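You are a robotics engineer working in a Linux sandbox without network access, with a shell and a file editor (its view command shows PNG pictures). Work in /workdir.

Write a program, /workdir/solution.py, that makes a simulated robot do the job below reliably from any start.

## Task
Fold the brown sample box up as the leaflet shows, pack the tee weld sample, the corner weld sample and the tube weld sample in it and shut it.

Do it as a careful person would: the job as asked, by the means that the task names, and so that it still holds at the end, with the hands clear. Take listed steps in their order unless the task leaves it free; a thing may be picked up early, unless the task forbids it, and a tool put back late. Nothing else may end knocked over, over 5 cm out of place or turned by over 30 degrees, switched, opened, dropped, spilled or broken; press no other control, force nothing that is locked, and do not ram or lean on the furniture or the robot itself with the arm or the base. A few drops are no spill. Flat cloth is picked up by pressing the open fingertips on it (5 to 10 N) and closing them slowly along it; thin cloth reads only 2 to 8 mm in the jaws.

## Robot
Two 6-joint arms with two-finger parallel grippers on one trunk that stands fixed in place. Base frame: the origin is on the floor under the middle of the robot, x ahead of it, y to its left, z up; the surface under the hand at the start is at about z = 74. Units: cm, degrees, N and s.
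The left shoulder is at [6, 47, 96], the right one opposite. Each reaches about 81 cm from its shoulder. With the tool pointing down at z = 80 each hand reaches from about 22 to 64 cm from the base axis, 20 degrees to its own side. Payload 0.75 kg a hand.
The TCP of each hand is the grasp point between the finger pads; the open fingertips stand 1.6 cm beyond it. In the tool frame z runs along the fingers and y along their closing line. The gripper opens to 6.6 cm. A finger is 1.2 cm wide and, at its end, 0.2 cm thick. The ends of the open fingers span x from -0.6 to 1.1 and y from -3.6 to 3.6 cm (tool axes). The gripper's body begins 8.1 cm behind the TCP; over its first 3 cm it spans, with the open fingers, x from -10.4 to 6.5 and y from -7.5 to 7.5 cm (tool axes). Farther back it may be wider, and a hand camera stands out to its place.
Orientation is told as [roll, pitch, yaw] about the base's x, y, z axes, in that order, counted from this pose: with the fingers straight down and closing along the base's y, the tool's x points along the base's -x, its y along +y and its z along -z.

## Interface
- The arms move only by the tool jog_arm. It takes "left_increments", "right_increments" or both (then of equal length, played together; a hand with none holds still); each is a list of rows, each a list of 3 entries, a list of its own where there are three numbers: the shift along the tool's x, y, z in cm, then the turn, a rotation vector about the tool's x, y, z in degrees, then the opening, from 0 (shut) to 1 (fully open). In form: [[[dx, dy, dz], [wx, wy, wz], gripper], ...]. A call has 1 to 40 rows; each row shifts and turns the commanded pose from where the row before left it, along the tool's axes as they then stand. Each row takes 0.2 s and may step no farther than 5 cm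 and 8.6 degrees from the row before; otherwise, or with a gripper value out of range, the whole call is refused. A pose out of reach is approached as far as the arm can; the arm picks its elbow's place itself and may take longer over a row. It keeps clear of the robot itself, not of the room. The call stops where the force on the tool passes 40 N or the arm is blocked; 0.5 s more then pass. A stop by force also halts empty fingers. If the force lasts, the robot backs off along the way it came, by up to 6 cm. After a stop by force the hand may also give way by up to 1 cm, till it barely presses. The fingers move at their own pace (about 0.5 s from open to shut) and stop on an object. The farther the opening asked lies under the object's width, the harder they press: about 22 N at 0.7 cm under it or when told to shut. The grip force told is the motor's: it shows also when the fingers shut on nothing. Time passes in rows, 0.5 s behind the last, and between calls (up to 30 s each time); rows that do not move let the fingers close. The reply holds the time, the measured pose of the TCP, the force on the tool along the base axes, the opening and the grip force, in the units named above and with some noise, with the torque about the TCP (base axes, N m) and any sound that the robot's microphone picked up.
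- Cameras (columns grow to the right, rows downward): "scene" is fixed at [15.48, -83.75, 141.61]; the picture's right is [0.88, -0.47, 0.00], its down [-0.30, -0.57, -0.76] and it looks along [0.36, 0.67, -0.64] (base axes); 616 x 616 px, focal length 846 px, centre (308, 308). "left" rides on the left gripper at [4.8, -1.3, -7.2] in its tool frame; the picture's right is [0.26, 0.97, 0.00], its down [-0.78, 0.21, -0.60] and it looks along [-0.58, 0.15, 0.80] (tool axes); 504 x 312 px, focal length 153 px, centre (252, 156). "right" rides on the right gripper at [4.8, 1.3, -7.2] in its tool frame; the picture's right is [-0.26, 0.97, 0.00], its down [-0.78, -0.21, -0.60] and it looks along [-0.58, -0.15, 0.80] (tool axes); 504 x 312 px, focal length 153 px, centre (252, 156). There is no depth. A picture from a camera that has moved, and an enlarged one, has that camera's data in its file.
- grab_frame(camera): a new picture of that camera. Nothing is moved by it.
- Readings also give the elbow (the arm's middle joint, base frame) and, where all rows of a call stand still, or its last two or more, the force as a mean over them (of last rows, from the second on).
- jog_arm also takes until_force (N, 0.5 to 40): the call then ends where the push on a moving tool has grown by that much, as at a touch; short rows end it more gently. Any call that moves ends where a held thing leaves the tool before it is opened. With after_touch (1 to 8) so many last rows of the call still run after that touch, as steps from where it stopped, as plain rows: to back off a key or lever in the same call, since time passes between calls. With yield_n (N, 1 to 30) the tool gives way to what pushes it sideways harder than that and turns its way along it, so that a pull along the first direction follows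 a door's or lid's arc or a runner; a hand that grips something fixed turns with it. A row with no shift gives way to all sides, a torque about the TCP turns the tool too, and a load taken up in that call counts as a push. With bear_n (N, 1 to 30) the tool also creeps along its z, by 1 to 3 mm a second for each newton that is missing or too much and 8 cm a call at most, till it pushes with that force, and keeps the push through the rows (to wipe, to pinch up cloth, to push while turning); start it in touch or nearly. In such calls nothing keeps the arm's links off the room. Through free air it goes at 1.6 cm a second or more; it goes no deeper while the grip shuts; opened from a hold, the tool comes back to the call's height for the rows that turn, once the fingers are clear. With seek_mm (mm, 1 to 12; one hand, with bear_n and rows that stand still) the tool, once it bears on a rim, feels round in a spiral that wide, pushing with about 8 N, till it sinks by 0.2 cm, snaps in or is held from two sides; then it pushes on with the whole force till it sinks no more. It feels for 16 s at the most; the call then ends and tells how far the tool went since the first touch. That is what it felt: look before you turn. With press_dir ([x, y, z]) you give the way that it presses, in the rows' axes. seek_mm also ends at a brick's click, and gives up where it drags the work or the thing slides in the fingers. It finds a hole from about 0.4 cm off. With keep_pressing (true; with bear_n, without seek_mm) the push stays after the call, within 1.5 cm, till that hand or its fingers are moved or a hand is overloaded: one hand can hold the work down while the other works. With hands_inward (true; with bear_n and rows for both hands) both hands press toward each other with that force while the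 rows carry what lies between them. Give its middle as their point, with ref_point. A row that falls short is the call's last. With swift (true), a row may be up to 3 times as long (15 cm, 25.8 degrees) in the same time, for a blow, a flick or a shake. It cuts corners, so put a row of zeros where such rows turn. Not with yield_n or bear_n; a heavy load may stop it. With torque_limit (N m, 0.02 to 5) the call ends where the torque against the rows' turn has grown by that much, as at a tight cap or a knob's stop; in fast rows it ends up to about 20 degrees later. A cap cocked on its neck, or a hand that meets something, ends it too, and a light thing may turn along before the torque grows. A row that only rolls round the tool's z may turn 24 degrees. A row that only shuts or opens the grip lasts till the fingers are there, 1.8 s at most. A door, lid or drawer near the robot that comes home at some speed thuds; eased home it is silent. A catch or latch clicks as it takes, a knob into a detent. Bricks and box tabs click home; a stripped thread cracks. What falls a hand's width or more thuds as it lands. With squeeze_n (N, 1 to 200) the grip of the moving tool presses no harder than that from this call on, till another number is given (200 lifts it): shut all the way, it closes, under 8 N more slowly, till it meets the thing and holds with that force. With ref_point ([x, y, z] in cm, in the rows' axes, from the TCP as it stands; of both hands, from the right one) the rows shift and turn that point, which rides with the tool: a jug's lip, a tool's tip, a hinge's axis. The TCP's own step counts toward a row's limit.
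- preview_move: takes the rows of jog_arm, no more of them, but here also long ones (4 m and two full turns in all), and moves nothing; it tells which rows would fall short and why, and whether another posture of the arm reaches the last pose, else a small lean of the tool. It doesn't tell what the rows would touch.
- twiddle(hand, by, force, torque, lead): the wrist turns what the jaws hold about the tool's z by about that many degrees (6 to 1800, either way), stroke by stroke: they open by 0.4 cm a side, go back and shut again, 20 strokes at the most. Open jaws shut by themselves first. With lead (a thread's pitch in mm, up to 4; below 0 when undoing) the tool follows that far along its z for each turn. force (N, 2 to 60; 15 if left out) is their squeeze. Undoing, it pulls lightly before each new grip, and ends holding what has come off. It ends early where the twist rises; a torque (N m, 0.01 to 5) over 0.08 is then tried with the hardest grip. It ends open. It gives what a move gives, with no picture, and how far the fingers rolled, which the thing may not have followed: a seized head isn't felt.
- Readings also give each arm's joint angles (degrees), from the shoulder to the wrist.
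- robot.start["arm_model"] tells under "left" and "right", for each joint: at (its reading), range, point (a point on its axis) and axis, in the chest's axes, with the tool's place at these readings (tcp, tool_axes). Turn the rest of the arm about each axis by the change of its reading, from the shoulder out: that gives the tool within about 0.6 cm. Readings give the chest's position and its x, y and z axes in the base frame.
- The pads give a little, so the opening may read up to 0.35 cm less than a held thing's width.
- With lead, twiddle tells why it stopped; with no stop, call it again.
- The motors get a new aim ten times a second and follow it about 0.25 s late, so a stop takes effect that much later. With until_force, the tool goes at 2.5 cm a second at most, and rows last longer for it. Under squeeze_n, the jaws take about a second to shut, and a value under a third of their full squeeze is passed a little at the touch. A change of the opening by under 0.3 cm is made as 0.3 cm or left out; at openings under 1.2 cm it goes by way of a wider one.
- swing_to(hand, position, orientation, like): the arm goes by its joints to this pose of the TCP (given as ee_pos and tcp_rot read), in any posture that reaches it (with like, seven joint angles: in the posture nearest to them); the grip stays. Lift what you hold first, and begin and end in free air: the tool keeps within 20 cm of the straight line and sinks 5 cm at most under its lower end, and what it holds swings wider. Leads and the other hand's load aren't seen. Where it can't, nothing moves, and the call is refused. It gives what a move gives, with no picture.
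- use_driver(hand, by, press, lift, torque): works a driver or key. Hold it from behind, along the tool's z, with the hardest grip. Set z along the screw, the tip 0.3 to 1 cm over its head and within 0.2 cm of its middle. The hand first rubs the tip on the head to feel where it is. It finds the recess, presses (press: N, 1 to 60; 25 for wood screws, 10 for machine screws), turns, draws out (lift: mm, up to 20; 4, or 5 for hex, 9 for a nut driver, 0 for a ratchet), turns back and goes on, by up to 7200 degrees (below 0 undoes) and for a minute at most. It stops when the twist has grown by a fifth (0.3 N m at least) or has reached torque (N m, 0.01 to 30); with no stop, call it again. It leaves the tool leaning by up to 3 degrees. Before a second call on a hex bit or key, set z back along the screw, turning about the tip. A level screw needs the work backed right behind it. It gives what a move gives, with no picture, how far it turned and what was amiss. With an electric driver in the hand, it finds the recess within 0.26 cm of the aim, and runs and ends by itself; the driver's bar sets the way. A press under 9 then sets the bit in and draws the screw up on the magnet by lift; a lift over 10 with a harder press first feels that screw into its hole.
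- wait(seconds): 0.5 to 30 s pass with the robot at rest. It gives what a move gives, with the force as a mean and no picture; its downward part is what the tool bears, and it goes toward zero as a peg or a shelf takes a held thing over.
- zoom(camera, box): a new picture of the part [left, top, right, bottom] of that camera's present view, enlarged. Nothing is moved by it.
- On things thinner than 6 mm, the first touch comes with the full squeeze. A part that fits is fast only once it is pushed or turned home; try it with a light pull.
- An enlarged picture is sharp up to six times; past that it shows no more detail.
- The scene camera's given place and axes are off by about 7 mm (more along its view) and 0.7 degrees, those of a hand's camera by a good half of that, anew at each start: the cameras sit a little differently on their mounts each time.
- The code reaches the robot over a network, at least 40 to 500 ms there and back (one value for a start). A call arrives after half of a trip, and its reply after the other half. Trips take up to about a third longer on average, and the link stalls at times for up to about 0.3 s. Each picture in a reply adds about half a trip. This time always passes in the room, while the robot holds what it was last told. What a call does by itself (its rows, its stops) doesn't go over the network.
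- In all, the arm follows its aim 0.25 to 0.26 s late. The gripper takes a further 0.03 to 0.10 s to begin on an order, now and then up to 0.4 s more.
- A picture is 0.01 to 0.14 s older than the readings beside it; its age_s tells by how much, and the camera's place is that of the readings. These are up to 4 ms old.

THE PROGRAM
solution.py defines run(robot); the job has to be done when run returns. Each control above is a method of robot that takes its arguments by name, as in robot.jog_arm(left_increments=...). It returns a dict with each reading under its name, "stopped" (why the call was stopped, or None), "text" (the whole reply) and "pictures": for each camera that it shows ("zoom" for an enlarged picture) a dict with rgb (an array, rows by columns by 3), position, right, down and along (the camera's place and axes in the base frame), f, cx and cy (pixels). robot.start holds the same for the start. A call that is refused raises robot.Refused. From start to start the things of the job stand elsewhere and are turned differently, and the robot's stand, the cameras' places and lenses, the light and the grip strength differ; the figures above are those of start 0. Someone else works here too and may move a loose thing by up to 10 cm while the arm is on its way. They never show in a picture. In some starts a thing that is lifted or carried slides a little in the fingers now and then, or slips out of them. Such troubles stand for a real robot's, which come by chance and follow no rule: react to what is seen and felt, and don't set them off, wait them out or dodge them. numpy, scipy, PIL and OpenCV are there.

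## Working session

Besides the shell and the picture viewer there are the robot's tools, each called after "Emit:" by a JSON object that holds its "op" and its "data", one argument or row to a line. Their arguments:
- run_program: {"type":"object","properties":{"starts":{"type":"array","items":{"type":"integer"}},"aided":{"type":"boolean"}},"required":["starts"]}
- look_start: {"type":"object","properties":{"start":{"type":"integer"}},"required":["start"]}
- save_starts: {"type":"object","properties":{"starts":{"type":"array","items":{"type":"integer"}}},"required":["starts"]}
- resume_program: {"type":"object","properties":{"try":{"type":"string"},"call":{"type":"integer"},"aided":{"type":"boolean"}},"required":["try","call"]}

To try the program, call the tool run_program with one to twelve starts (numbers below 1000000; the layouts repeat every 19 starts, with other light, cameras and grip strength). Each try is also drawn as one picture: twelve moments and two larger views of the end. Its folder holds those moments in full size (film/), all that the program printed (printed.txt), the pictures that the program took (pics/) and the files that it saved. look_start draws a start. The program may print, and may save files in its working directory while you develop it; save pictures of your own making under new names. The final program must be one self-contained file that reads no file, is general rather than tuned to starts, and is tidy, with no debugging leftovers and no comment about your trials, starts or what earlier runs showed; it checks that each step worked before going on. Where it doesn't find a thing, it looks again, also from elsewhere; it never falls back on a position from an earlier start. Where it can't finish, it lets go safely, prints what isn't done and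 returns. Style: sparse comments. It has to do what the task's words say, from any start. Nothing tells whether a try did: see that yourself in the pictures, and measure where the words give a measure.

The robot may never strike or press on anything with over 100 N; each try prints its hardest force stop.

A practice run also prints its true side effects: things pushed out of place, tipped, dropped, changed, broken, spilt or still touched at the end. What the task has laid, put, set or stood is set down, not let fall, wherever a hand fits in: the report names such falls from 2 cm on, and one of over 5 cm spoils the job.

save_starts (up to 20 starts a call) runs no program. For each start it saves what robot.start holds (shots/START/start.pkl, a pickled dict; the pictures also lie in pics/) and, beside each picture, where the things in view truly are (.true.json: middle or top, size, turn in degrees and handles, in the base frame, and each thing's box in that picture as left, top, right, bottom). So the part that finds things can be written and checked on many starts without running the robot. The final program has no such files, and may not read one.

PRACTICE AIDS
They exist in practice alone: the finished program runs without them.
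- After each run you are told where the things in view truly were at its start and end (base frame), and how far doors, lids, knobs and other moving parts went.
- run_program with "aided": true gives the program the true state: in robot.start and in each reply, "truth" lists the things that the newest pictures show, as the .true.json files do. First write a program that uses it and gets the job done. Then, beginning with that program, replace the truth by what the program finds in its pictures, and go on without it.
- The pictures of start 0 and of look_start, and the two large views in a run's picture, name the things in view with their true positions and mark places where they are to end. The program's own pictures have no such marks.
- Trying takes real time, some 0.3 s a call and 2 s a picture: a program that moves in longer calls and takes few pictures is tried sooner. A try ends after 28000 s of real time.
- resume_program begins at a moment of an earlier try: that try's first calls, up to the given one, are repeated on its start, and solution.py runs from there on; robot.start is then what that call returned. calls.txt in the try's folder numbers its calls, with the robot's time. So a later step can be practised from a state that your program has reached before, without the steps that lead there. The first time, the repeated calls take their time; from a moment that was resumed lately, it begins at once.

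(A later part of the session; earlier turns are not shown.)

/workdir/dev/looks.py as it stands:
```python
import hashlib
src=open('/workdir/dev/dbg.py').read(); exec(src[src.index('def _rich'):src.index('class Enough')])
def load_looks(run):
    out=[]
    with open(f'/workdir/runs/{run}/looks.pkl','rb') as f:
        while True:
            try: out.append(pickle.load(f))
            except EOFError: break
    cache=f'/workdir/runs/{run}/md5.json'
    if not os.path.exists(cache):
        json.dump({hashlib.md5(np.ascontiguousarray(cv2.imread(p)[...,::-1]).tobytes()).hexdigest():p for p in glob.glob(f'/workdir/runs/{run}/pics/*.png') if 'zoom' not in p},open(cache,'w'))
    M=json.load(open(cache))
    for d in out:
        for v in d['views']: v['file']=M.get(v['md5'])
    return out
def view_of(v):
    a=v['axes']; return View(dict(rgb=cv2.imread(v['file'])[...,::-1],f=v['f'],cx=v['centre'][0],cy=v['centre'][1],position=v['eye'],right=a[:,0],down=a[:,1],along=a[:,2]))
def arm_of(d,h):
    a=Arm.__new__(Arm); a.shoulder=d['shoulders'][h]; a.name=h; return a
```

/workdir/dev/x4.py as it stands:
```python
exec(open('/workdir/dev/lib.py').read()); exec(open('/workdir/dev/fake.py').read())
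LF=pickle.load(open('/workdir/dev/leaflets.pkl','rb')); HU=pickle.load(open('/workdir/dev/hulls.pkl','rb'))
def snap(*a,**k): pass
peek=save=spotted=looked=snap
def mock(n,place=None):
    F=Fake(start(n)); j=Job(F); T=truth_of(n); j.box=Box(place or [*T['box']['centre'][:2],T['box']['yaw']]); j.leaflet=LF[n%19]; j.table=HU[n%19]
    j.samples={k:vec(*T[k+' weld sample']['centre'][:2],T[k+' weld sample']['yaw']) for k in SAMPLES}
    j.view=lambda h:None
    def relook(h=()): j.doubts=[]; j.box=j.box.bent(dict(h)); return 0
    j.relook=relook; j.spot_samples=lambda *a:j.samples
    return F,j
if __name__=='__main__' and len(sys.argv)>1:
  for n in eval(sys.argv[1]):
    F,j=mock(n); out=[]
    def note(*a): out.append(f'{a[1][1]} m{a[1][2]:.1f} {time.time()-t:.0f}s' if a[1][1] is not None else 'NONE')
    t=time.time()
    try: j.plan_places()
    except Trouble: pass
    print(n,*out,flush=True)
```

```bash
cd /workdir; cat src/i_all.py src/b_arm.py
```

```text
# ---------------------------------------------------------------- the whole job

FEET = {stage: [(s * x, y, 0) for x, y in points for s in SIDES] for stage, points in {
    'ears': [(15, -2), (15, 2), (7, -4)], 'front': [(9, -8.5)], 'roll': [(9, -7.5)],
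    'back': [(6, -3.5), (6, 20)], 'leaves': [(6, -3.5), (6, 20)], 'lid': [(6, -5.5)]}.items()}


class Job(Packer):
    def choose_place(self, stage, angles, liked, plans):
        """Notes the place nearest to the liked one where the table bears the box and the hands can do a stage's steps."""
        now, best = self.box, (-np.inf, None)
        self.box = Box(now.place, angles)
        plans = [plan() for plan in plans]
        changes = np.array(list(product(np.arange(-12, 12.1, 1.5), np.arange(-18, 18.1, 1.5), range(-24, 25, 6))))
        for cost, place in sorted(zip(length(changes / (7, 7, 20)), liked + changes), key=lambda c: c[0]):
            if 2 - cost <= best[0]:
                break
            self.box = Box(place, angles)
            if self.inland(self.box.world(FEET[stage])).min() > 0 and apart(self.card_balls(), self.leaflet) > 1:
                margin = 2
                for i, plan in enumerate(plans):
                    margin = min(margin, (self.share(*plan) or [-np.inf])[0])
                    if margin - cost <= best[0]:
                        plans.insert(0, plans.pop(i))
                        break
                else:
                    best = (margin - cost, place)
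        self.box = now
        note('place', stage, best)
        if best[1] is None:
            raise Trouble('there is no room to fold the box')
        self.places[stage] = best[1]

    def plan_places(self, side=1):
        """Where each stage is done: with the lid pointing ahead and to the left or, failing that, to the right."""
        def liked(x, y, yaw):
            return vec(x, y * side, 90 + side * (yaw - 90))

        tray = {**WALLS, **TRAY}
        try:
            self.choose_place('ears', {**WALLS, **dict.fromkeys(EARS, -30)}, liked(37.5, -5, -42),
                              [partial(self.side_plan, s) for s in SIDES] + [partial(self.ear_plan, name) for name in EARS])
            self.choose_place('front', WALLS, liked(42, 0, -52), [partial(self.tilt_plan, 'front')])
            self.choose_place('roll', {**WALLS, 'front': 44}, liked(39.5, -2.5, -44), [self.roll_plan, self.right_plan])
            self.choose_place('back', tray, liked(38, 0, -36), [partial(self.tilt_plan, 'back')])
            self.choose_place('leaves', {**tray, 'back': 42}, liked(34, -6, -36),
                              [partial(plan, name) for plan in (self.bend_plan, self.crease_plan) for name in LEAVES])
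            self.choose_place('lid', {**tray, 'back': 40, 'flap': 60, **dict.fromkeys(LEAVES[:2], 95)}, liked(35, -1, -33), [self.shut_plan, self.stop_plan])
        except Trouble:
            if side < 0:
                raise
            self.plan_places(-1)

    def placed(self, stage, within):
        return self.box.off(self.places[stage]) < (within if self.inland(self.box.world(FEET[stage])).min() > -1 else 1.3)

    def bring(self, stage, within):
        """Drags or carries the box to the place for a stage, unless it is near enough."""
        for strokes in range(14):
            if self.placed(stage, within):
                return
            (self.carry if self.locked else self.drag)(self.places[stage])
            within = max(1.3, 0.3 * strokes)
        raise Trouble('the box does not come to its place')

    def insist(self, what, step, done, stage=None, tries=4):
        """Repeats a step until it has worked: after trouble from a fresh look, and at another place if this one is cramped."""
        cramped = None
        for attempt in range(tries):
            if not self.doubts and done():
                break
            self.whim = 0.4 * attempt
            try:
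                if self.doubts:
                    self.relook()
                if stage and cramped:
                    self.choose_place(stage, self.box.angles, self.box.place, [lambda: cramped.plan])
                if stage and not done():
                    self.bring(stage, 0 if cramped else 3)
                cramped = None
                if not done():
                    note('STEP', what, attempt)
                    step()
            except Trouble as trouble:
                note('TROUBLE', what, trouble)
                print('Trouble in trying to %s: %s.' % (what, trouble))
                snap(self)
                cramped = trouble if isinstance(trouble, Cramped) else None
                self.recover()
        failed, self.whim = self.doubts or not done(), 0
        if failed:
            raise Trouble('could not ' + what)

    def settle(self, stage):
        self.insist('bring the box within reach', partial(self.bring, stage, 1.3), partial(self.placed, stage, 1.3))

    def clear_the_way(self):
        stops = [self.box.place, *self.drag_stops(self.places['ears']), *self.places.values()]
        swept = np.concatenate([Box(a).towards(b, t).bent(TRAY if i >= len(stops) - 4 else {}).spots()[::2]
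                                for i, (a, b) in enumerate(zip(stops, stops[1:])) for t in np.linspace(0, 1, 9)])
        for name in SAMPLES:
            self.insist('put the %s sample aside' % name, partial(self.park, name, swept), lambda: not self.in_the_way(name, swept), tries=8)

    def reached(self, name, angle):
        return lambda: self.box.angles[name] > angle

    def prepare(self):
        self.find_things()
        views = self.take_stock(4)
        self.table = table_sides(views)
        self.spot_samples(views)
        self.plan_places()
        save(self, 'survey')
        self.clear_the_way()
        save(self, 'cleared')
        self.settle('ears')
        self.take_stock(4)

    def fold_sides(self):
        for s in SIDES:
            self.insist('fold a side up', partial(self.fold_side, s), lambda: ('side', s) in self.creased and self.box.angles['side', s] > 74,
                        'ears', tries=9)
        save(self, 'sides')
        for name in EARS:
            self.insist('fold an ear in', partial(self.fold_ear, name), self.reached(name, 62), 'ears')

    def fold_front(self):
        self.insist('raise the front wall', partial(self.raise_wall, 'front'), self.reached('front', 30), 'front', tries=5)
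        save(self, 'raised')
        self.insist('lock the front wall', self.lock_front, lambda: self.locked, 'roll', tries=7)

    def lock_front(self):
        self.right_sides()
        self.roll_front()

    def fold_back(self):
        self.insist('raise the back wall', partial(self.raise_wall, 'back'), lambda: self.box.angles['back'] + self.box.angles['base'] > 33, 'back')

    def fold_leaf(self, name):
        (self.bend if self.box.angles[name] < 24 else self.crease)(name)

    def fold_leaves(self):
        for least in ((24, 24, 24), (90, 90, 50)):
            for name, angle in zip(LEAVES, least):
                self.insist('fold the wings and the flap', partial(self.fold_leaf, name), self.reached(name, angle), 'leaves', tries=5)
            save(self, 'leaves%d' % angle)

    def pack_all(self):
        self.insist('set the tray down', self.lower, lambda: self.box.angles['base'] < 10)
        self.settle('lid')
        save(self, 'carried')
        for name in [*SAMPLES] * 2:
            self.insist('pack the %s sample' % name, partial(self.pack, name), partial(self.packed, name), tries=9)

    def shut_lid(self):
        self.insist('shut the lid', self.shut, lambda: self.box.angles['back'] + self.box.angles['lid'] > 166, 'lid')
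        self.withdraw()


STAGES = {'finding the things': Job.prepare, 'folding the sides and ears': Job.fold_sides, 'locking the front wall': Job.fold_front,
          'raising the back wall': Job.fold_back, 'folding the wings and the flap': Job.fold_leaves,
          'packing the samples': Job.pack_all, 'shutting the lid': Job.shut_lid}


def run(robot):
    job, left = Job(robot), list(STAGES)
    try:
        while left:
            STAGES[left[0]](job)
            left.pop(0)
    except Exception as trouble:
        print('Gave up: %s. Not done: %s.' % (trouble, ', '.join(left)))
        try:
            job.withdraw()
        except Trouble:
            print('The hands could not draw back fully.')


# ---------------------------------------------------------------- arms

DOWN = np.diag([-1., 1., -1.])
UPPER, UPPER_BEND, FORE, WRIST = 30.59, 11.23, 30.0, 19.98
TIP = vec(0.45, 0, 1.61)
SPAN = 6.6
FRICTION = vec(0.28, 0.7, 0.55, 0.1, 0.13, 0.24)
STIFFNESS = vec(43, 265, 227, 10, 37, 10.4)
LIMITS = np.array([[-170, 170], [-100, 68], [25, 174], [-170, 170], [12, 123], [-171, 171]])
FINGER_BALLS = np.array([(0, 0, -1.2, 0.8), (-0.1, 0.2, -3.2, 1.5), (-0.4, 0.6, -6.2, 2.7)])
RAIL_BALLS = np.array([(-0.7, 6, -10, 2.6), (-0.7, 2.4, -10, 2.9)])
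HAND_BALLS = np.r_[FINGER_BALLS, FINGER_BALLS * [1, -1, 1, 1], RAIL_BALLS, RAIL_BALLS * [1, -1, 1, 1],
                   [(-0.7, 0, -13.4, 3.3), (4.3, 0, -9, 2.1), (-8.7, 0, -13.2, 3.2), (-4.5, 0, -14.5, 2.3), (-0.45, 0, -17, 3.6), (-0.45, 0, -21.6, 3.6)]]
JAW_SHIFTS = np.outer(np.repeat([1, -1, 0], [3, 3, 10]), (0, SPAN / 2, 0))


class Arm:
    """Kinematics and state of one arm. Poses are those of the middle of the fingertips."""

    def __init__(self, name, reading):
        self.name = name
        self.side = 1 if name == 'left' else -1
        self.shoulder = np.add(reading['chest position'], reading['arm_model'][name]['point'][1])
        self.offset, self.mount, self.drift = np.zeros((3, 6))
        self.read(reading)
        picture, (p, R) = reading['pictures'][name], self.told
        self.camera = ((picture['position'] - p) @ R - TIP, R.T @ np.stack([picture[k] for k in ('right', 'down', 'along')], 1))
        self.grip = min(1., self.gap / SPAN)
        self.resume()

    def read(self, r):
        a, s = r[self.name + '_joint angles'], -self.side
        rough = vec(s * a[0], a[1], a[3], s * a[4], a[5], s * a[6])
        R = Rotation.from_euler('xyz', r[self.name + '_tcp_rot'], degrees=True).as_matrix() @ DOWN
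        self.told = (vec(*r[self.name + '_ee_pos']), R)
        fine = self.ik(self.told[0] + R @ TIP, R, rough)
        self.q = fine if fine is not None and np.abs(fine - rough).max() < 0.4 else rough
        self.gap = r[self.name + '_finger_gap']
        self.force = vec(*r[self.name + '_wrist_force'])

    def chain(self, q):
        q = np.moveaxis(q, -1, 0)
        A = rz(q[0])
        elbow = self.shoulder + (A @ ry(q[1] + UPPER_BEND))[..., 2] * UPPER
        F = A @ ry(q[1] + q[2] - 90)
        return elbow, elbow + F[..., 0] * FORE, F @ rx(q[3]) @ ry(q[4]) @ rx(q[5]) @ ry(90)

    def fk(self, q):
        _, wrist, R = self.chain(q)
        return wrist + R @ (TIP + [0, 0, WRIST]), R

    def pose(self):
        return self.fk(self.q + self.offset)

    def solve(self, p, R):
        """The joint angles for poses, with the wrist bent the usual way; NaN where out of reach."""
        d = p - R @ (TIP + [0, 0, WRIST]) - self.shoulder
        far = np.where((length(d) > 8) & (length(d) < UPPER + FORE - 0.002), length(d), np.nan)
        waist = np.degrees(np.arctan2(d[..., 1], d[..., 0]))
        upper = np.degrees(np.arctan2(length(d[..., :2]), d[..., 2]) - np.arccos((UPPER**2 + far**2 - FORE**2) / (2 * UPPER * far)))
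        bend = 180 - np.degrees(np.arccos((UPPER**2 + FORE**2 - far**2) / (2 * UPPER * FORE)))
        M = (rz(waist) @ ry(upper + bend - 90)).swapaxes(-1, -2) @ R @ ry(-90)
        wrist = np.arctan2(M[..., 1, 0], -M[..., 2, 0]), np.arccos(M[..., 0, 0].clip(-1, 1)), np.arctan2(M[..., 0, 1], M[..., 0, 2])
        return np.stack([waist, upper - UPPER_BEND, bend + UPPER_BEND, *np.degrees(wrist)], -1)

    def ik(self, p, R, near):
        """The joint angles for a pose that lie nearest to the given ones, or None."""
        q = self.solve(p, R)
        options = [near + wrap(o - near) for o in (q, q * [1, 1, 1, 1, -1, 1] + [0, 0, 0, 180, 0, 180])]
        return None if np.isnan(q).any() else min(options, key=lambda o: np.abs(o - near).sum())

    def ease(self, q):
        """How many degrees postures stay away from the joints' ends and from a stretched arm or wrist."""
        return np.nan_to_num(np.minimum(q - LIMITS[:, 0], LIMITS[:, 1] - q).min(-1), nan=-99)

    def balls(self, q, grip):
        elbow, wrist, R = (a[..., None, :] if i < 2 else a for i, a in enumerate(self.chain(q)))
        hand = HAND_BALLS[:, :3] + np.multiply.outer(grip, JAW_SHIFTS) + TIP + [0, 0, WRIST]
        centres = np.concatenate([wrist + hand @ R.swapaxes(-1, -2), wrist + (elbow - wrist) * vec(0.25, 0.5, 0.75, 1)[:, None]], -2)
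        return np.concatenate([centres, np.ones_like(centres[..., :1]) * np.r_[HAND_BALLS[:, 3], [4.5] * 4][:, None]], -1)

    def commanded(self, q, push):
        bend = self.give(q, push) * (length(push) > 4)[..., None] if push.any() else 0
        return q - self.offset + bend + [0, -1, -0.5, 0, 0, 0]

    def bodies(self, q, grip, push=np.zeros(3)):
        """The arm's balls where it truly is, and where its command puts it for the robot's own guard."""
        return np.stack([self.balls(q, grip), self.balls(self.commanded(q, push), grip)], -3)

    def give(self, q, push):
        """How far the joints yield when the fingertips push with this force."""
        tips = self.fk(q[..., None, :] + 0.01 * np.eye(7, 6))[0]
        levers = (tips[..., :6, :] - tips[..., 6:, :]) / np.radians(0.01) / 100
        return np.degrees((levers * push[..., None, :]).sum(-1) / STIFFNESS)

    def trail(self, q):
        """How far the command has to lead the joints, for their weight and for their friction on the present heading."""
        elbow, wrist, R = self.chain(q)
        load = (1.5 * (elbow - self.shoulder) + wrist - elbow + 5 * R[:, 2]) @ rz(q[0])[:, 0] / 40 - 1.37
        sag = vec(0, -1.15 - 0.7 * load, -0.45, np.cross(R[:, 2], UP) @ (wrist - elbow) / 21, 0, 0)
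        return sag + self.drift + (FRICTION + vec(0, 0.5 * load, 0, 0, 0, 0)) * self.heading

    def orders(self, path, gently=False):
        """The poses to command for a path, with the joints' sag, friction and give made up for."""
        q, out = self.q, []
        for p, R, grip, push in path:
            want = self.ik(p, R, q + self.offset)
            bend = self.give(want, push) if push.any() else np.zeros(6)
            want = want - self.offset
            drive = want - q + (bend - self.bend) * (np.abs(want - q) < 0.03) * ((FRICTION < 0.3) | (np.linalg.norm(push) > 8))
            swing = 0.25 if gently else 2
            self.heading = np.clip(self.heading + np.clip(drive / 0.06, -swing, swing), -1, 1)
            q, self.bend, self.push, self.goal, self.grip = want, bend, push, (p, R), grip
            P, Q = self.fk(q + bend + self.trail(q))
            out.append((P - Q @ TIP, Q, grip))
        return out

    def rows(self, orders):
        out = []
        for P, Q, grip in orders:
            p, R = self.cmd
            out.append([(R.T @ (P - p)).tolist(), turn_of(R.T @ Q).tolist(), float(grip)])
            self.cmd = (P, Q)
        return out

    def resume(self):
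        self.cmd, self.goal, self.heading = self.told, self.pose(), np.zeros(6)
        self.push, self.bend = np.zeros(3), np.zeros(6)

    def lag(self):
        q = self.ik(self.cmd[0] + self.cmd[1] @ TIP, self.cmd[1], self.q)
        return np.zeros(6) if q is None else q - self.q

    def learn_sag(self, before):
        moved = (np.abs(self.q - before) > 1.0) & (np.abs(self.heading) > 0.99)
        self.drift = self.drift + 0.4 * moved * np.clip(self.lag() - self.trail(self.q), -1, 1)


class Rig:
    def __init__(self, robot):
        self.robot = robot
        self.arms = {h: Arm(h, robot.start) for h in HANDS}
        self.reply, self.heard, self.carrying, self.adrift = robot.start, '', None, False

    def __getitem__(self, hand):
        return self.arms[hand]

    def take(self, reply):
        self.reply = reply
        self.heard += ' '.join(re.findall(r'heard:(.*)', reply['text']))
        for arm in self.arms.values():
            arm.read(reply)

    def move(self, ways, step=1.5, spin=6., free=False, rest=0, **options):
        """Moves the hands together through their waypoints (p, R, opening, push); None keeps a value."""
        last = {h: (*self[h].goal, self[h].grip, self[h].push) for h in ways}
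        paths = {h: [] for h in ways}
        for k in range(max(map(len, ways.values()))):
            ends, n = {}, 1
            for h, way in ways.items():
                point = tuple(way[k]) if k < len(way) else ()
                ends[h] = [old if new is None else new for old, new in zip(last[h], (point + (None,) * 4))]
                n = max(n, int(np.ceil(max(np.linalg.norm(ends[h][0] - last[h][0]) / step,
                                           np.linalg.norm(turn_of(last[h][1].T @ ends[h][1])) / spin,
                                           np.linalg.norm(ends[h][3] - last[h][3]) / 3))))
            for h, (P, Q, G, F) in ends.items():
                p, R, g, f = last[h]
                w = turn_of(R.T @ Q)
                paths[h] += [(p + (P - p) * t, R @ turn(w * t), g + (G - g) * t, f + (F - f) * t)
                             for t in np.arange(1, n + 1) / n]
                last[h] = (P, Q, G, F)
        return self.play({h: path + path[-1:] * rest for h, path in paths.items()}, free, **options)

    def play(self, paths, free=False, gently=False, **options):
        before = {h: self[h].q for h in paths}
        if any(np.isnan(self[h].solve(*map(np.array, list(zip(*path))[:2]))).any() for h, path in paths.items()):
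            raise Trouble('a hand cannot reach that far')
        orders = {h: self[h].orders(path, gently) for h, path in paths.items()}
        while any(orders.values()):
            standing = {h: (*self[h].cmd, self[h].grip) for h in HANDS}
            try:
                self.take(self.robot.jog_arm(**{h + '_increments': self[h].rows(todo[:40]) for h, todo in orders.items()}, **options))
            except self.robot.Refused as refusal:
                for h in HANDS:
                    self[h].cmd, self[h].goal = standing[h][:2], self[h].pose()
                raise Trouble('a move was refused: %s' % refusal)
            stop = self.reply['stopped']
            if stop and 'left the tool' in stop and not self.carrying:
                orders = self.catch_up(orders, standing, int(re.search(r'row (\d+)', stop).group(1)) - 1)
            elif stop or 'out of reach' in self.reply['text']:
                for arm in self.arms.values():
                    arm.resume()
                self.adrift = not stop
                raise Trouble('a hand was stopped: %s' % (stop or 'out of reach'))
            else:
                orders = {h: todo[40:] for h, todo in orders.items()}
        for h in paths if free else ():
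            self[h].learn_sag(before[h])

    def catch_up(self, orders, standing, done):
        """The orders left after a stop, which has set both commands to the measured poses."""
        count = len(next(iter(orders.values()))) - done
        rest = {h: orders[h][done:] if h in orders else [standing[h]] * count for h in HANDS}
        for h, todo in rest.items():
            (p, R), (P, Q, grip) = self[h].told, todo[0]
            self[h].cmd = (p, R)
            todo[:0] = [(p + (P - p) * t, R @ turn(turn_of(R.T @ Q) * t), grip) for t in (0.25, 0.5, 0.75)]
        return rest

    def restate(self):
        """Gives the commanded poses anew, which are not known after a move has fallen short."""
        for h, arm in self.arms.items():
            turned = Rotation.from_matrix(arm.cmd[1] @ DOWN).as_euler('xyz', degrees=True)
            try:
                self.take(self.robot.swing_to(hand=h, position=arm.cmd[0].tolist(), orientation=turned.tolist(), like=list(self.reply[h + '_joint angles'])))
            except self.robot.Refused:
                return
        self.adrift = False

    def wait(self, seconds):
        self.take(self.robot.wait(seconds=seconds))
```

```bash
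cd /workdir; cat src/e_job.py
```

```text
# ---------------------------------------------------------------- moving about and looking

OTHER = {'left': 'right', 'right': 'left'}
NO_PUSH = (0, 0, 0)


def tool(facing, lean=0., towards=0.):
    """Fingers down with the hand's camera on the side `facing`, the hand then leant over `towards`; both are bearings."""
    return turn(vec(-sin(towards), cos(towards), 0) * lean) @ rz(facing + 180) @ DOWN


def lowest(R):
    """How far a corner of the shut fingertips hangs below their middle."""
    return 0.5 * abs(R[2, 0]) + 0.2 * abs(R[2, 1])


def apart(a, b):
    """The least gap between two sets of balls, over any leading axes."""
    far = (a[..., :3]**2).sum(-1)[..., None] + (b[..., :3]**2).sum(-1)[..., None, :] - 2 * a[..., :3] @ b[..., :3].swapaxes(-1, -2)
    return (np.sqrt(np.maximum(far, 0)) - a[..., 3:] - b[..., None, :, 3]).min((-1, -2), initial=99)


def as_balls(points, radius=0.3):
    return np.concatenate([points, np.full((*points.shape[:-1], 1), radius)], -1)


def in_step(free):
    """The quickest way through a table of which steps of two routes may be held at once, or None."""
    ways = {(0, 0): [(0, 0)]}
    for i, j in np.argwhere(free):
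        before = [ways[k] for k in ((i - 1, j - 1), (i - 1, j), (i, j - 1)) if k in ways]
        if before:
            ways[i, j] = min(before, key=len) + [(i, j)]
    return ways.get((free.shape[0] - 1, free.shape[1] - 1))


def any_angle(name, low, high):
    return [{name: a} for a in range(low, high + 1, 8)]


class Ways:
    """All kinds of a hand's way through waypoints (p, R, opening, push) in the box's axes, and what each kind costs.
    check picks the waypoints to try for room; card gives, for each of them, points of card that go along."""

    def __init__(self, way, cost, *choices, check=slice(None), card=np.zeros((1, 0, 3))):
        self.way, self.kinds, self.card = way, list(product(*choices)), card
        self.cost = np.array([cost(*kind) for kind in self.kinds], float)
        ways = [way(*kind) for kind in self.kinds]
        self.p, self.R, self.grip, self.push = (np.array([[point[i] for point in way] for way in ways], float)[:, check] for i in range(4))


def tip_holds(spots, away):
    """The shut fingertips press the card on the table."""
    def way(spot, lean, towards, facing):
        R = tool(away + towards + facing, lean, away + towards)
        return [(vec(*spot, 2 * HALF_CARD + lowest(R) + z), R, 0, -force * UP) for z, force in ((5, 0), (1, 0), (0, 0), (0, 16))]

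    return Ways(way, lambda spot, lean, towards, facing: 0.005 * lean - 0.3 * cos(facing),
                spots, (12, 26, 40), range(-90, 91, 30), range(0, 360, 45), check=slice(-1, None))


def watch_way(side, distance, facing, lean):
    return [(MIDDLE + bearing(side) * distance + UP * 16, tool(side + facing, lean, side), 1, NO_PUSH)]


WATCHES = Ways(watch_way, lambda side, distance, facing, lean: distance / 16 - lean / 60 + 0.3 * (facing == 0),
               range(0, 360, 30), (15, 22, 29, 38), (0, 70, -70), (0, 18))


class Bench:
    def __init__(self, robot):
        self.robot, self.rig, self.rng = robot, Rig(robot), np.random.default_rng(0)
        self.box = self.anchor = self.holding = self.scene = None
        self.leaflet, self.table, self.sightings, self.surveyed = np.zeros((0, 4)), None, [], []
        self.samples, self.places, self.doubts, self.locked = {}, {}, [], []
        self.creased, self.handled, self.whim, self.press = set(), set(), 0, 7

    def inland(self, points):
        """How far points lie within the table's edges."""
        return -(points[..., :2] @ self.table[:, :2].T + self.table[:, 2]).max(-1)

    def room(self, bodies):
        """Clearance of an arm from the table, the robot's stand and the leaflet."""
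        (x, y, z, radius), foot = np.moveaxis(bodies, -1, 0), self.rig['left'].shoulder
        stand = np.hypot(np.maximum(x - 17.5, 0), np.maximum(z - 83.5, 0)) - radius
        post = np.hypot(np.hypot(x - foot[0], np.abs(y) - foot[1]), np.maximum(z - foot[2] - 2, 0)) - 10.5 - radius
        return np.min([stand.min((-1, -2)), post[..., :len(HAND_BALLS)].min((-1, -2)), (z - radius)[..., 0, 6:].min(-1) - TABLE,
                       apart(bodies[..., 0, :, :], self.leaflet)], 0)

    def card_balls(self, box=None, above=-1):
        points = (box or self.box).spots() if self.box else np.zeros((0, 3))
        return as_balls(points[points[:, 2] > TABLE + above])

    def postures(self, hand, ways):
        """The kinds of a way that a hand can take, the arm's balls along each, and the margin that each leaves."""
        arm, B = self.rig[hand], self.box.axes
        q = arm.solve(self.box.world(ways.p), B @ ways.R)
        ease = arm.ease(q).min(1) * (np.abs(np.diff(q, axis=1)) < (120, 120, 120, 60, 120, 120)).all((1, 2))
        kinds = np.flatnonzero(ease > 0)
        q, push = q[kinds], ways.push[kinds] @ B.T
        bodies, ease = arm.bodies(q, ways.grip[kinds], push), np.minimum(ease[kinds], arm.ease(arm.commanded(q, push)).min(1) + 2)
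        backing = np.where(push[..., 2] < -5, self.inland(self.box.world(ways.p[kinds])) - 1, 99)
        beside = apart(bodies[:, :, 0, 6:], as_balls(self.box.world(ways.card)))
        room = np.concatenate([self.room(some) for some in np.array_split(bodies, len(bodies) // 60 + 1)])
        margins = np.min([ease / 4, room.min(1), backing.min(1), beside.min(1)], 0)
        return kinds[margins > 0], bodies[margins > 0], margins[margins > 0]

    def share(self, ways, holds=None, touching=False, hands=HANDS):
        """The margin, the working hand, the kind of its way and that of the other hand's hold, at their best; or None."""
        best, choice = -np.inf, None
        for hand in hands:
            kinds, swept, margins = self.postures(hand, ways)
            costs = ways.cost[kinds] - 0.1 * np.minimum(margins, 6) + self.whim * self.rng.random(len(kinds))
            margins, spots, rooms, prices = np.minimum(margins, 3), [0], np.array([3]), 0
            if holds and len(kinds):
                spots, held, rooms = self.postures(OTHER[hand], holds)
                held, prices = held[:, -1], holds.cost[spots] + self.whim * self.rng.random(len(spots))
                if not touching:
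                    rooms = np.min([rooms] + [apart(held[:, 0], card) + spare for card, spare in (
                        (self.card_balls(above=1), 1.5), (self.card_balls(above=6), 0.7), (as_balls(self.box.world(ways.card.reshape(-1, 3))), -3))], 0)
                if self.holding and self.holding[0] != hand:
                    p, R = self.holding[1][-1][:2]
                    prices = prices - ((length(holds.p[spots, -1] - p) < 0.01) & (np.abs(holds.R[spots, -1] - R).max((1, 2)) < 0.01))
            for i in np.argsort(costs - margins)[:10 * bool(len(spots))]:
                least = np.minimum(rooms, margins[i])
                if holds and (least - prices).max() - costs[i] > best:
                    least = np.minimum(least, apart(held, np.concatenate(swept[i], 1)).min(1))
                scores = np.where(least > 0, least - prices - costs[i], -np.inf)
                k = scores.argmax()
                if scores[k] > best:
                    best, choice = scores[k], (least[k], hand, ways.kinds[kinds[i]], holds and holds.kinds[spots[k]])
        return choice

    def agree(self, *plan):
        choice = self.share(*plan)
        if not choice:
            raise Cramped(*plan)
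        note('share', choice)
        return choice[1:]

    def route(self, arm, p, R, rise, back):
        """Joint angles along a way that goes up and out to the arm's own side, across by the joints, and back down."""
        def leg(p, R, near):
            top = vec(*p[:2], max(p[2], TABLE + rise))
            return [arm.ik(point, R, near) for point in [p] + [top] * int(top[2] > p[2]) + [top + vec(0, arm.side * back, 0)] * (back > 0)]

        knots = leg(*arm.goal, arm.q + arm.offset) + leg(p, R, arm.solve(p, R))[::-1]
        if any(q is None for q in knots):
            return None
        route = knots[:1]
        for a, b in zip(knots, knots[1:]):
            P, Q = arm.fk(np.linspace(a, b, 5))
            n = max(length(np.diff(P, axis=0)).max(), length(turn_of(Q[:-1].swapaxes(1, 2) @ Q[1:])).max() / 3.5)
            route += list(np.linspace(a, b, int(np.ceil(n)) + 1)[1:])
        return np.array(route)

    def routes(self, hand, goal, card):
        """A hand's routes that keep clear of the room and the card, with the arm's balls along them."""
        arm, found = self.rig[hand], []
        if goal is None:
            return [([None], arm.bodies(arm.q + arm.offset, arm.grip, arm.push)[None])]
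        for back in (0, 7, 15):
            clear = []
            for rise in (0, 7, 10, 14, 19, 25):
                route = self.route(arm, *goal[:2], rise, back) if len(clear) < 2 else None
                if route is not None:
                    balls = arm.bodies(route, max(arm.grip, goal[2]))
                    gaps = np.c_[self.room(balls) - 1, apart(balls[:, 0], card) - 1, balls[:, 0, 0, 2] - TABLE - 5, arm.ease(route) / 4 - 1]
                    if (gaps > np.minimum(np.minimum(gaps[0], gaps[-1]), 0.5) - 0.4).all():
                        clear.append((route, balls))
            found += clear
        return found

    def travel(self, **goals):
        """Takes hands through free air to (p, R, opening), given in the base frame."""
        card, best = self.card_balls(), None
        pairs = product(*[self.routes(h, goals.get(h), card) for h in HANDS])
        for (left, a), (right, b) in sorted(pairs, key=lambda pair: max(len(route) for route, _ in pair)):
            if best is None or max(len(left), len(right)) < len(best):
                gaps = apart(a[:, None], b).min(-1)
                steps = in_step(gaps > min(2.5, gaps[0, 0] - 0.3, gaps[-1, -1] - 0.3))
                if steps and (best is None or len(steps) < len(best)):
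                    best = [{'left': left[i], 'right': right[j]} for i, j in steps]
        if best is None:
            raise Trouble('there is no free way for the hands')
        self.rig.play({h: [(*self.rig[h].fk(step[h]), goals[h][2], np.zeros(3)) for step in best[1:] or best] for h in goals}, free=True, swift=True)

    def aside(self, hand):
        side = self.rig[hand].side
        return vec(28, 32 * side, TABLE + 20), tool(80 * side), 1

    def reach(self, **goals):
        """Like travel, but where no way is free the hands draw back first."""
        try:
            self.travel(**goals)
        except Trouble as trouble:
            if 'free way' not in str(trouble):
                raise
            self.travel(**{h: self.aside(h) for h in goals})
            self.travel(**goals)

    def hover(self, **goals):
        self.reach(**{h: (self.box.world(p), self.box.axes @ R, grip) for h, (p, R, grip, *_) in goals.items()})

    def go(self, step=1.5, spin=6., free=False, rest=0, gently=False, **ways):
        """Moves hands through waypoints (p, R, opening, push) given in the box's axes; None keeps a value."""
        B = self.box.axes
        maps = (self.box.world, lambda R: B @ R, float, lambda f: B @ vec(*f))
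        ways = {h: [[None if v is None else f(v) for v, f in zip(point, maps)] for point in (way if isinstance(way, list) else [way])]
                for h, way in ways.items()}
        self.rig.move(ways, step, spin, free, rest, gently=gently)
        if self.anchor:  # the card goes along with the fingertip that holds it down
            hand, before = self.anchor
            self.anchor = (hand, self.rig[hand].pose()[0])
            self.box = Box(self.box.place + (self.anchor[1] - before) * [1, 1, 0], self.box.angles)

    def tip(self, hand):
        return self.box.local(self.rig[hand].pose()[0])

    def view(self, camera):
        arm = self.rig.arms.get(camera)
        view = View(self.robot.grab_frame(camera=camera)['pictures'][camera], arm)
        view.eye, view.axes = view.pose(arm.mount, arm.offset) if arm else self.scene or view.given
        return view

    def relook(self, hoped=()):
        """Finds the box afresh, with those angles that the step in hand has left in doubt. Gives how far off it was."""
        views, expected = [self.view(camera) for camera in (*HANDS, 'scene')], self.box.bent(dict(hoped))
        slack = [any_angle(name, int(a) - 48, int(a) + 24) for name, a in expected.angles.items() if abs(a) > 10 and name not in self.locked]
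        anything, fits = self.doubts + [STANCES] * bool(self.locked) + slack, []
        passes = [(None, 14, self.doubts), ({}, 14, self.doubts), (None, 4, []), ({}, 14, anything)]
        if expected.angles['lid'] > 20:
            passes.append(({'base': 0, 'back': 44, 'lid': 40}, 14, anything))
        for sought, first, doubts in passes:
            box = expected if sought is None else search_box(views, expected.bent(sought))
            doubted = {name for options in doubts or self.doubts for option in options for name in option}
            for reaches in ((first, first // 2 + 1), (min(first, 6), 3, 2)):
                for options in doubts:
                    box = likeliest(views, [box] + [box.bent(option) for option in options])
                loose = {k: 8 if k in doubted else 2 for k in CREASES if (box.angles[k] or k in doubted) and k not in self.locked}
                box, matched, missed = place_box(views, box, loose, reaches=reaches)
            looked(self, views, box, matched, missed, sought is not None)
            fits.append(((missed + 20) / (matched + 1), box))
            if missed < 0.15 * (matched - 50):
                break
        misfit, box = min(fits, key=lambda fit: fit[0] * (1 if fit is fits[0] else 1.3))
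        if misfit > (0.45 if self.doubts or box.off(expected.place) > 1 else 1.5):
            raise Trouble('the box is not to be seen as it should be')
        self.box, self.doubts = box, []
        return box.off(expected.place)

    def let_go(self):
        if self.holding:
            hand, hold = self.holding
            shift = (self.tip(hand) - hold[-1][0]) * [1, 1, 0]
            self.anchor = self.holding = None
            self.go(**{hand: [(p + shift, *rest) for p, *rest in hold[-2::-1]]})

    def set_up(self, ways, holds=WATCHES):
        """Shares out a step, brings one hand to its start and the other to hold or watch, and looks again."""
        hand, kind, grip = self.agree(ways, holds)
        other, start, hold = OTHER[hand], ways.way(*kind)[0], holds.way(*grip)
        if self.holding and self.holding[0] == other and all(map(np.allclose, self.holding[1][-1], hold[-1])):
            try:
                self.hover(**{hand: start})
            except Trouble:
                self.let_go()
        else:
            self.let_go()
        if not self.holding:
            self.hover(**{hand: start, other: hold[0]})
        if self.relook() > 2:
            raise Trouble('the box has moved')
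        if len(hold) > 1 and not self.holding:
            self.go(**{other: hold[1]}, free=True)
            self.anchor, self.holding = (other, self.rig[other].pose()[0]), (other, hold)
            self.go(**{other: hold[2:]}, step=0.5)
        return hand, *kind

    def withdraw(self):
        """Eases off, lets go of whatever the jaws hold and takes the hands up and away."""
        self.anchor = self.holding = self.rig.carrying = None
        for h, arm in self.rig.arms.items():
            p, R = arm.pose()
            if p[2] < TABLE + 15:
                grip = min(1, arm.gap / SPAN + 0.3) if arm.grip < 0.1 and arm.gap > 0.12 else arm.grip
                try:
                    self.rig.move({h: [(p, R, None, np.zeros(3)), (None, None, grip), (), (p - 3 * R[:, 2],), (p - 3 * R[:, 2] + 4 * UP,)]})
                except Trouble:
                    continue
        self.travel(**{h: self.aside(h) for h in HANDS})
        if self.rig.adrift:
            self.rig.restate()

    def recover(self):
        """Draws back after trouble and finds the box again; if that fails it stays in doubt."""
        self.doubts = self.doubts or [[]]
        for step in (self.withdraw, self.relook):
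            try:
                step()
            except Trouble as trouble:
                note('TROUBLE in recovery', trouble)
                continue


class Surveyor(Bench):
    def sight(self, view, box):
        """Corrects a view's pose by the flat blank. Gives how surely, or None if the blank isn't where it should be."""
        pose = (view.eye, view.axes)
        _, cover, matched, missed = place_camera(view, box)
        if matched > 50 and missed < 0.12 * matched:
            return cover
        view.eye, view.axes = pose

    def find_blank(self, views):
        best = (100, None)
        for box in blank_guesses(views):
            score = 0
            for view in views:
                pose = (view.eye, view.axes)
                _, _, matched, missed = place_camera(view, box)
                view.eye, view.axes = pose
                score += max(matched - 2 * missed, 0)
            best = max(best, (score, box), key=lambda b: b[0])
        return best[1]

    def find_things(self):
        """Finds the flat blank and the leaflet, from other places too if need be."""
        views = [View(self.robot.start['pictures'][camera], self.rig.arms.get(camera)) for camera in ('scene', *HANDS)]
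        for x, y, facing in ((28, 32, 80), (28, 14, 0), (30, 36, 150), (28, 32, 80)):
            self.box = self.find_blank(views)
            if self.box:
                for view in views:
                    self.sight(view, self.box)
                self.leaflet = find_leaflet(views)
                if len(self.leaflet):
                    return
            self.travel(**{h: (vec(x, y * arm.side, TABLE + 27), tool(facing * arm.side), 1) for h, arm in self.rig.arms.items()})
            views = [self.view(camera) for camera in ('scene', *HANDS)]
        if not self.box:
            raise Trouble('could not find the blank')

    def outlooks(self, hand, count):
        """Postures from which a hand's camera sees much of the blank, unlike each other and in a short round."""
        arm, draw = self.rig[hand], partial(self.rng.uniform, size=1500)
        R = np.array(list(map(tool, draw(-110, 110) + 90 * arm.side, draw(0, 35), draw(0, 360))))
        p = self.box.world(MIDDLE) + np.outer(draw(8, 18), UP) + rz(90 * arm.side + draw(-70, 70))[..., 0] * draw(0, 28)[:, None]
        q = arm.solve(p, R)
        fit = np.flatnonzero((arm.ease(q) > 10) & (self.room(arm.bodies(np.nan_to_num(q), 1)) > 3))
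        if len(fit) < count:
            raise Trouble('the %s hand cannot look at the blank' % hand)
        rim = self.box.world(np.concatenate([panel.corners for panel in PANELS.values()]))
        d = (rim - (p + R @ arm.camera[0])[:, None]) @ R @ arm.camera[1]
        u, v = np.moveaxis(d[..., :2] / np.maximum(d[..., 2:], 0.1), -1, 0)
        seen = (np.abs(u) < 1.55) & (v > -0.97) & ((v < -0.3) | (np.abs(u) < 0.3) & (v < 0.5))
        fit = sorted(fit, key=lambda i: -(seen[i] / np.maximum(length(d[i]), 22)).sum())[:max(len(fit) // 4, count)]
        chosen = fit[:1]
        while len(chosen) < count:
            chosen.append(max(fit, key=lambda i: length((q[chosen] - q[i]) * [2, 2, 2, 1, 1, 0.5]).min()))
        return [(p[i], R[i], 1) for i in sorted(chosen, key=lambda i: q[i, 5], reverse=bool(q[chosen, 5].mean() < arm.q[5]))]

    def survey(self, count):
        """Looks at the flat blank from several sides, which also tells how the arms and cameras truly sit."""
        before, sightings = self.view('scene'), []
        for h in HANDS:
            for i, goal in enumerate(self.outlooks(h, count)):
                self.reach(**{h: goal}, **({} if i else {OTHER[h]: self.aside(OTHER[h])}))
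                view = self.view(h)
                sightings.append((view, self.sight(view, self.box), len(self.surveyed)))
        self.travel(**{h: self.aside(h) for h in HANDS})
        after = self.view('scene')
        changed = (before.kind * after.kind < 0).sum() / max(after.card.sum(), 1)
        sightings = [s for s in sightings if s[1] is not None]
        note('survey', len(sightings), changed)
        if changed > 0.02 or any(sum(s[0].arm.name == h for s in sightings) < count / 2 for h in HANDS):
            return None
        self.sightings += sightings
        self.surveyed = calibrate(self.rig.arms, self.sightings, self.surveyed + [self.box])
        self.box, views = self.surveyed[-1], [view for view, _, _ in sightings]
        for arm in self.rig.arms.values():
            arm.goal = arm.pose()
        for view in views:
            view.eye, view.axes = view.pose(view.arm.mount, view.arm.offset)
        place_camera(after, self.box, 1.2, 1.2)
        self.scene = (after.eye, after.axes)
        return views + [after] + [self.view(h) for h in HANDS]

    def take_stock(self, count):
        for _ in range(4):
            try:
                views = self.survey(count)
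                if views:
                    return views
            except Trouble as trouble:
                note('TROUBLE survey', trouble)
                self.recover()
                self.doubts = []
            self.box = self.find_blank([self.view(camera) for camera in ('scene', *HANDS)]) or self.box
        raise Trouble('could not get a steady look at the blank')

    def spot_samples(self, views, sought=None, within=99):
        """Notes the samples that the views show on the table, or near the sought one. A sample that has been handled keeps its name."""
        def needed(name, place):
            here = {other for other, old in self.samples.items() if length(old[:2] - place[:2]) < 2.5}
            if name in here:
                return 0.42 if name in self.handled else 0.48
            return 9 if (here | {name} - {sought}) & self.handled else 0.6 if sought else 0.5

        allowed = (self.inland(GRID) > 0) & (length(GRID[..., :2]) < 80) & (gap_to(self.leaflet, GRID) > 5)
        found = find_samples(views, self.box, allowed & (length(GRID[..., :2] - self.samples.get(sought, UP)[:2]) < within), needed)
        for name, place in found.items():
            for other, old in list(self.samples.items()):
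                if other not in found and length(old[:2] - place[:2]) < 2.5:
                    self.samples[other] = self.samples.get(name)
            self.samples = {k: v for k, v in self.samples.items() if v is not None}
        self.samples.update(found)
        spotted(self, views, found)
        return found
```

```bash
cd /workdir; sed -n 1,112p runs/117_start2013/log.txt | cut -c1-200 | grep -vE "^  (drag|misses)" | tail -75; ls runs/117_start2013 runs/117_start2013/pics | head -60; cat dev/z5.py; cat dev/showlook.py
```

```text
   sample? [36.5 33.5] 1 corner 0.31 [ 36.   32.7 320. ] [0.58 0.79 0.53]
  spotted #34 t=62 tee [27.4 29.9 30. ] err[ -0.7  -0.5 179. ] corner [ 36.   32.7 320. ] err[ -0.7  -0.4 358. ]
STEP put the tube sample aside 0
transfer tube ('right', ((((25.98888055412384), (-12.586616742521311), (114.68097858295994)), []), 135, (-28, 0)))
   sample? [59.5 -7.5] 2 tube 0.4 [59.  -7.6 82. ] [0.31 0.28 0.88]
  spotted #38 t=70 tube [59.  -7.6 82. ] err[ -0.5  -0.3 -90. ]
  gap 2.38
  gap 2.38
  gap 2.38
  gap 2.38
   sample? [ 60.  -14.5] 1 tube 0.34 [ 59.7 -14.9  82. ] [0.38 0.41 0.76]
  spotted #47 t=84 tube [ 59.7 -14.9  82. ] err[ -0.5  -0.4 -91. ]
CHECKPOINT cleared #47 t=84 real 128
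STEP bring the box within reach 0
drag {'left': array([-6., 17.]), 'right': array([ 0., -3.])} [ 39.81  -5.69 -32.68]
  look #51 t=87  433/0 [ 44.9   9.7 -32.6] err[-0.5 -0.4 -0.6]
  look #61 t=100  349/6 [ 40.3  -3.7 -32.6] err[-0.5 -0.5 -0.6]
drag {'left': array([-6., 17.]), 'right': array([11.,  0.])} [ 39.  -5. -48.]
  look #65 t=106  317/18 [ 40.2  -3.7 -32.6] err[-0.6 -0.5 -0.6]
  look #74 t=116  359/21 [ 39.6  -5.2 -43.9] err[-0.7 -0.5  0.1]
drag {'left': array([-6., 17.]), 'right': array([11., -0.])} [ 39.  -5. -48.]
  look #78 t=119  300/15 [ 39.7  -5.1 -44.2] err[-0.6 -0.4 -0.2]
  look #87 t=129  302/12 [ 39.3  -4.9 -47.2] err[-0.5 -0.4 -0.2]
survey 6 0.0
calibrated 23.34 of 204 [-0.54  0.14 -0.06  0.03  1.14 -0.18 -0.04  0.04 -0.1  -0.1  -0.02 -0.17  2.07  0.45 -0.18 -6.41  0.84  2.58 -0.38 -0.46  0.59 -0.13  0.2   0.04  0.06  0.04  0.1   0.21 -0.07  
CHECKPOINT prepare #108 t=159 real 230
STEP fold a side up 0
share ((3.0), 'right', (Plane((9.15), -1, 0),), ((-6, 0), 40, 30, 315))
  look #112 t=164  322/13 [ 39.4  -5.  -47. ] err[-0.4 -0.5  0. ]
table -0.12 0.65 edge [ 3.83 -0.08]
  peek #119 t=180 lifted
  look #123 t=181  270/10 rs=1/5 [ 38.9  -4.6 -47.2] err[-0.5 -0.4 -0.2]
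STEP fold a side up 1
share ((3.0), 'right', (Plane((9.15), -1, 0),), ((-6, 0), 40, 30, 315))
  look #127 t=183  284/15 rs=2/5 [ 39.   -4.6 -47.1] err[-0.4 -0.4 -0.1]
table -0.12 0.65 edge [ 3.7  -0.06]
  peek #132 t=195 lifted
  look #136 t=196  196/35 rs=56/54 [ 38.8  -4.5 -47.4] err[-0.5 -0.4 -0.4]
  look #136 t=196 WIDE 219/39 rs=51/54 [ 38.6  -4.4 -48. ] err[-0.7 -0.3 -1. ]
  look #136 t=196  162/83 rs=12/54 [ 38.9  -4.6 -47.1] err[-0.4 -0.5 -0.1]
  look #136 t=196 WIDE 215/48 rs=52/54 [ 38.7  -4.4 -47.9] err[-0.6 -0.3 -0.9]
  peek #141 t=210 peak 148.21 12
  look #147 t=229  277/24 rs=91/86 rfe=-20/-21 rbe=-22/-21 [ 38.3  -4.2 -47.2] err[-0.4 -0.6  0.8]
STEP fold a side up 0
share ((1.3001214469451612), 'left', (Plane((-9.15), -1, 0),), ((3, 0), 40, -30, 45))
  look #152 t=235  296/58 rs=91/86 rfe=-20/-21 rbe=-25/-21 [ 38.4  -4.1 -47.7] err[-0.3 -0.5  0.3]
  look #152 t=235 WIDE 296/58 rs=91/86 rfe=-20/-21 rbe=-25/-21 [ 38.4  -4.1 -47.7] err[-0.3 -0.5  0.3]
  look #152 t=235  297/59 rs=91/86 rfe=-20/-21 rbe=-25/-21 [ 38.4  -4.1 -47.7] err[-0.3 -0.5  0.3]
  look #152 t=235 WIDE 299/60 rs=92/86 rfe=-28/-21 rbe=-26/-21 [ 38.4  -4.1 -47.7] err[-0.3 -0.5  0.3]
table 0.24 0.65 edge [1.91 0.28]
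  peek #159 t=252 lifted
  look #163 t=253  254/56 ls=1/-0 rs=90/86 rfe=-20/-21 rbe=-25/-21 [ 38.4  -4.5 -47.9] err[-0.2 -0.6  0.1]
  look #163 t=253 WIDE 254/56 ls=1/-0 rs=90/86 rfe=-20/-21 rbe=-25/-21 [ 38.4  -4.5 -47.9] err[-0.2 -0.6  0.1]
  look #163 t=253  254/55 ls=1/-0 rs=91/86 rfe=-20/-21 rbe=-25/-21 [ 38.4  -4.5 -47.8] err[-0.2 -0.6  0.2]
  look #163 t=253 WIDE 252/63 ls=1/-0 rs=91/86 rfe=-26/-21 rbe=-26/-21 [ 38.4  -4.5 -47.8] err[-0.2 -0.6  0.2]
STEP fold a side up 1
share ((1.3001214469451612), 'left', (Plane((-9.15), -1, 0),), ((3, 0), 40, -30, 45))
  look #167 t=257  262/42 rs=90/86 rfe=-20/-21 rbe=-25/-21 [ 38.3  -4.5 -48. ] err[-0.3 -0.6  0. ]
  look #167 t=257 WIDE 262/42 rs=90/86 rfe=-20/-21 rbe=-25/-21 [ 38.3  -4.5 -48. ] err[-0.3 -0.6  0. ]
  look #167 t=257  262/56 ls=1/-0 rs=91/86 rfe=-20/-21 rbe=-26/-21 [ 38.4  -4.5 -47.8] err[-0.2 -0.6  0.2]
  look #167 t=257 WIDE 263/37 rs=89/86 rfe=-27/-21 rbe=-24/-21 [ 38.3  -4.5 -48. ] err[-0.3 -0.6 -0. ]
table -0.05 0.65 edge [ 4.36 -0.03]
  peek #172 t=272 lifted
  look #176 t=273  244/55 ls=21/19 rs=90/86 rfe=-19/-21 rbe=-25/-21 [ 39.9  -6.1 -48.5] err[-0.3 -0.6 -0.5]
  look #176 t=273 WIDE 244/55 ls=21/19 rs=90/86 rfe=-19/-21 rbe=-25/-21 [ 39.9  -6.1 -48.5] err[-0.3 -0.6 -0.5]
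  look #176 t=273  245/55 ls=22/19 rs=90/86 rfe=-19/-21 rbe=-25/-21 [ 39.9  -6.1 -48.5] err[-0.3 -0.6 -0.5]
  look #176 t=273 WIDE 243/60 ls=21/19 rs=90/86 rfe=-24/-21 rbe=-25/-21 [ 39.9  -6.1 -48.5] err[-0.3 -0.6 -0.5]
  peek #180 t=286 peak 154.58 10
  look #186 t=305  280/65 ls=92/90 rs=93/86 lfe=-20/-35 rfe=-19/-21 lbe=-34/-35 rbe=-26/-21 [ 41.   -7.2 -47.9] err[-0.3 -0.6  0.1]
  look #186 t=305 WIDE 280/65 ls=92/90 rs=93/86 lfe=-20/-35 rfe=-19/-21 lbe=-34/-35 rbe=-26/-21 [ 41.   -7.2 -47.9] err[-0.3 -0.6  0.1]
  look #186 t=305  280/65 ls=92/90 rs=93/86 lfe=-20/-35 rfe=-19/-21 lbe=-34/-35 rbe=-26/-21 [ 41.   -7.2 -47.9] err[-0.3 -0.6  0.1]
  look #186 t=305 WIDE 281/57 ls=92/90 rs=94/86 lfe=-36/-35 rfe=-26/-21 lbe=-34/-35 rbe=-26/-21 [ 41.   -7.2 -47.9] err[-0.3 -0.6  0.1]
CHECKPOINT sides #186 t=305 real 415
drag {'left': array([-6., 17.]), 'right': array([0., 3.])} [ 39.  -5. -48.]
  look #191 t=312  317/23 ls=92/90 rs=91/86 lfe=-20/-35 rfe=-19/-21 lbe=-33/-35 rbe=-25/-21 [ 40.9  -7.2 -47.7] err[-0.4 -0.7  0.3]
runs/117_start2013:
calls.txt
ck_cleared.pkl
ck_prepare.pkl
ck_sides.pkl
ck_survey.pkl
film
film.png
log.txt
looks.pkl
pics
printed.txt
solution.py

runs/117_start2013/pics:
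000_left.json
000_left.png
000_right.json
000_right.png
000_scene.json
000_scene.png
001_scene.json
001_scene.png
003_left.json
003_left.png
006_left.json
006_left.png
008_left.json
008_left.png
011_left.json
011_left.png
013_right.json
013_right.png
016_right.json
016_right.png
018_right.json
018_right.png
020_right.json
020_right.png
023_scene.json
023_scene.png
024_left.json
024_left.png
025_right.json
025_right.png
028_left.json
028_left.png
030_left.json
030_left.png
042_left.json
042_left.png
044_right.json
044_right.png
047_right.json
047_right.png
059_right.json
059_right.png
061_left.json
061_left.png
062_right.json
import sys,glob,json,numpy as np
from PIL import Image,ImageDraw
d='/workdir/runs/'+sys.argv[1]; lo,hi=int(sys.argv[2]),int(sys.argv[3]); P=np.array(eval(sys.argv[4])); half=float(sys.argv[5]); cams=sys.argv[6:] or ['left','right','scene']
num=lambda f:int(f.split('/')[-1].split('_')[0])
fs=[f for f in sorted(glob.glob(d+'/pics/*.png'),key=num) if lo<=num(f)<=hi and f[:-4].split('_')[-1] in cams]
S=250; W=Image.new('RGB',(6*S,S*((len(fs)+5)//6))); D=ImageDraw.Draw(W)
for i,f in enumerate(fs):
    c=json.load(open(f[:-4]+'.json')); A=np.array([c['right'],c['down'],c['along']]); e=A@(P-c['position']); u,v,s=c['cx']+c['f']*e[0]/e[2],c['cy']+c['f']*e[1]/e[2],abs(c['f']/e[2])*half
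    im=Image.open(f).convert('RGB')
    W.paste((im.crop((int(u-s),int(v-s),int(u+s),int(v+s))) if 'scene' in f else im.crop((72,0,432,312))).resize((S,S),Image.LANCZOS),(i%6*S,i//6*S)); D.text((i%6*S+3,i//6*S+2),f.split('/')[-1],fill=(255,255,0))
W.save('/tmp/m.png')
# showlook.py RUN:call ... -> /tmp/m.png, the three views with outline points (green matched, red missed)
import sys
args=sys.argv[1:]; sys.argv=sys.argv[:1]
exec(open('/workdir/dev/x4.py').read()); exec(open('/workdir/dev/looks.py').read())
rows=[]
for a in args:
    run,n=a.split(':'); d=min(load_looks(run),key=lambda d:abs(d['n']+3-int(n))); box=_rich(d['found']).bent(d['hoped']) if 1 else None; row=[]
    for v in d['views']:
        V=view_of(v); im=V.rgb.clip(0,255).astype(np.uint8)[...,::-1].copy()
        k=np.zeros_like(im); k[V.card]=(0,140,255); k[V.table]=(255,120,0)
        _,_,uv,nn,sc=V.outline(box.frames()); st=nn*np.maximum(3,0.35*sc)[:,None]; bad=(sample(V.kind,uv-st,0)<0)|(sample(V.kind,uv+st,0)>0)
        for p,b in zip(uv,bad): cv2.circle(im,tuple(p.astype(int)),1,(0,0,255) if b else (0,255,0),-1)
        print(a,v['cam'],len(uv),bad.sum())
        if v['cam']!='scene': row+=[cv2.resize(x,(378,234)) for x in (im,k)]
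    rows.append(np.hstack(row))
cv2.imwrite('/tmp/m.png',np.vstack(rows))
```

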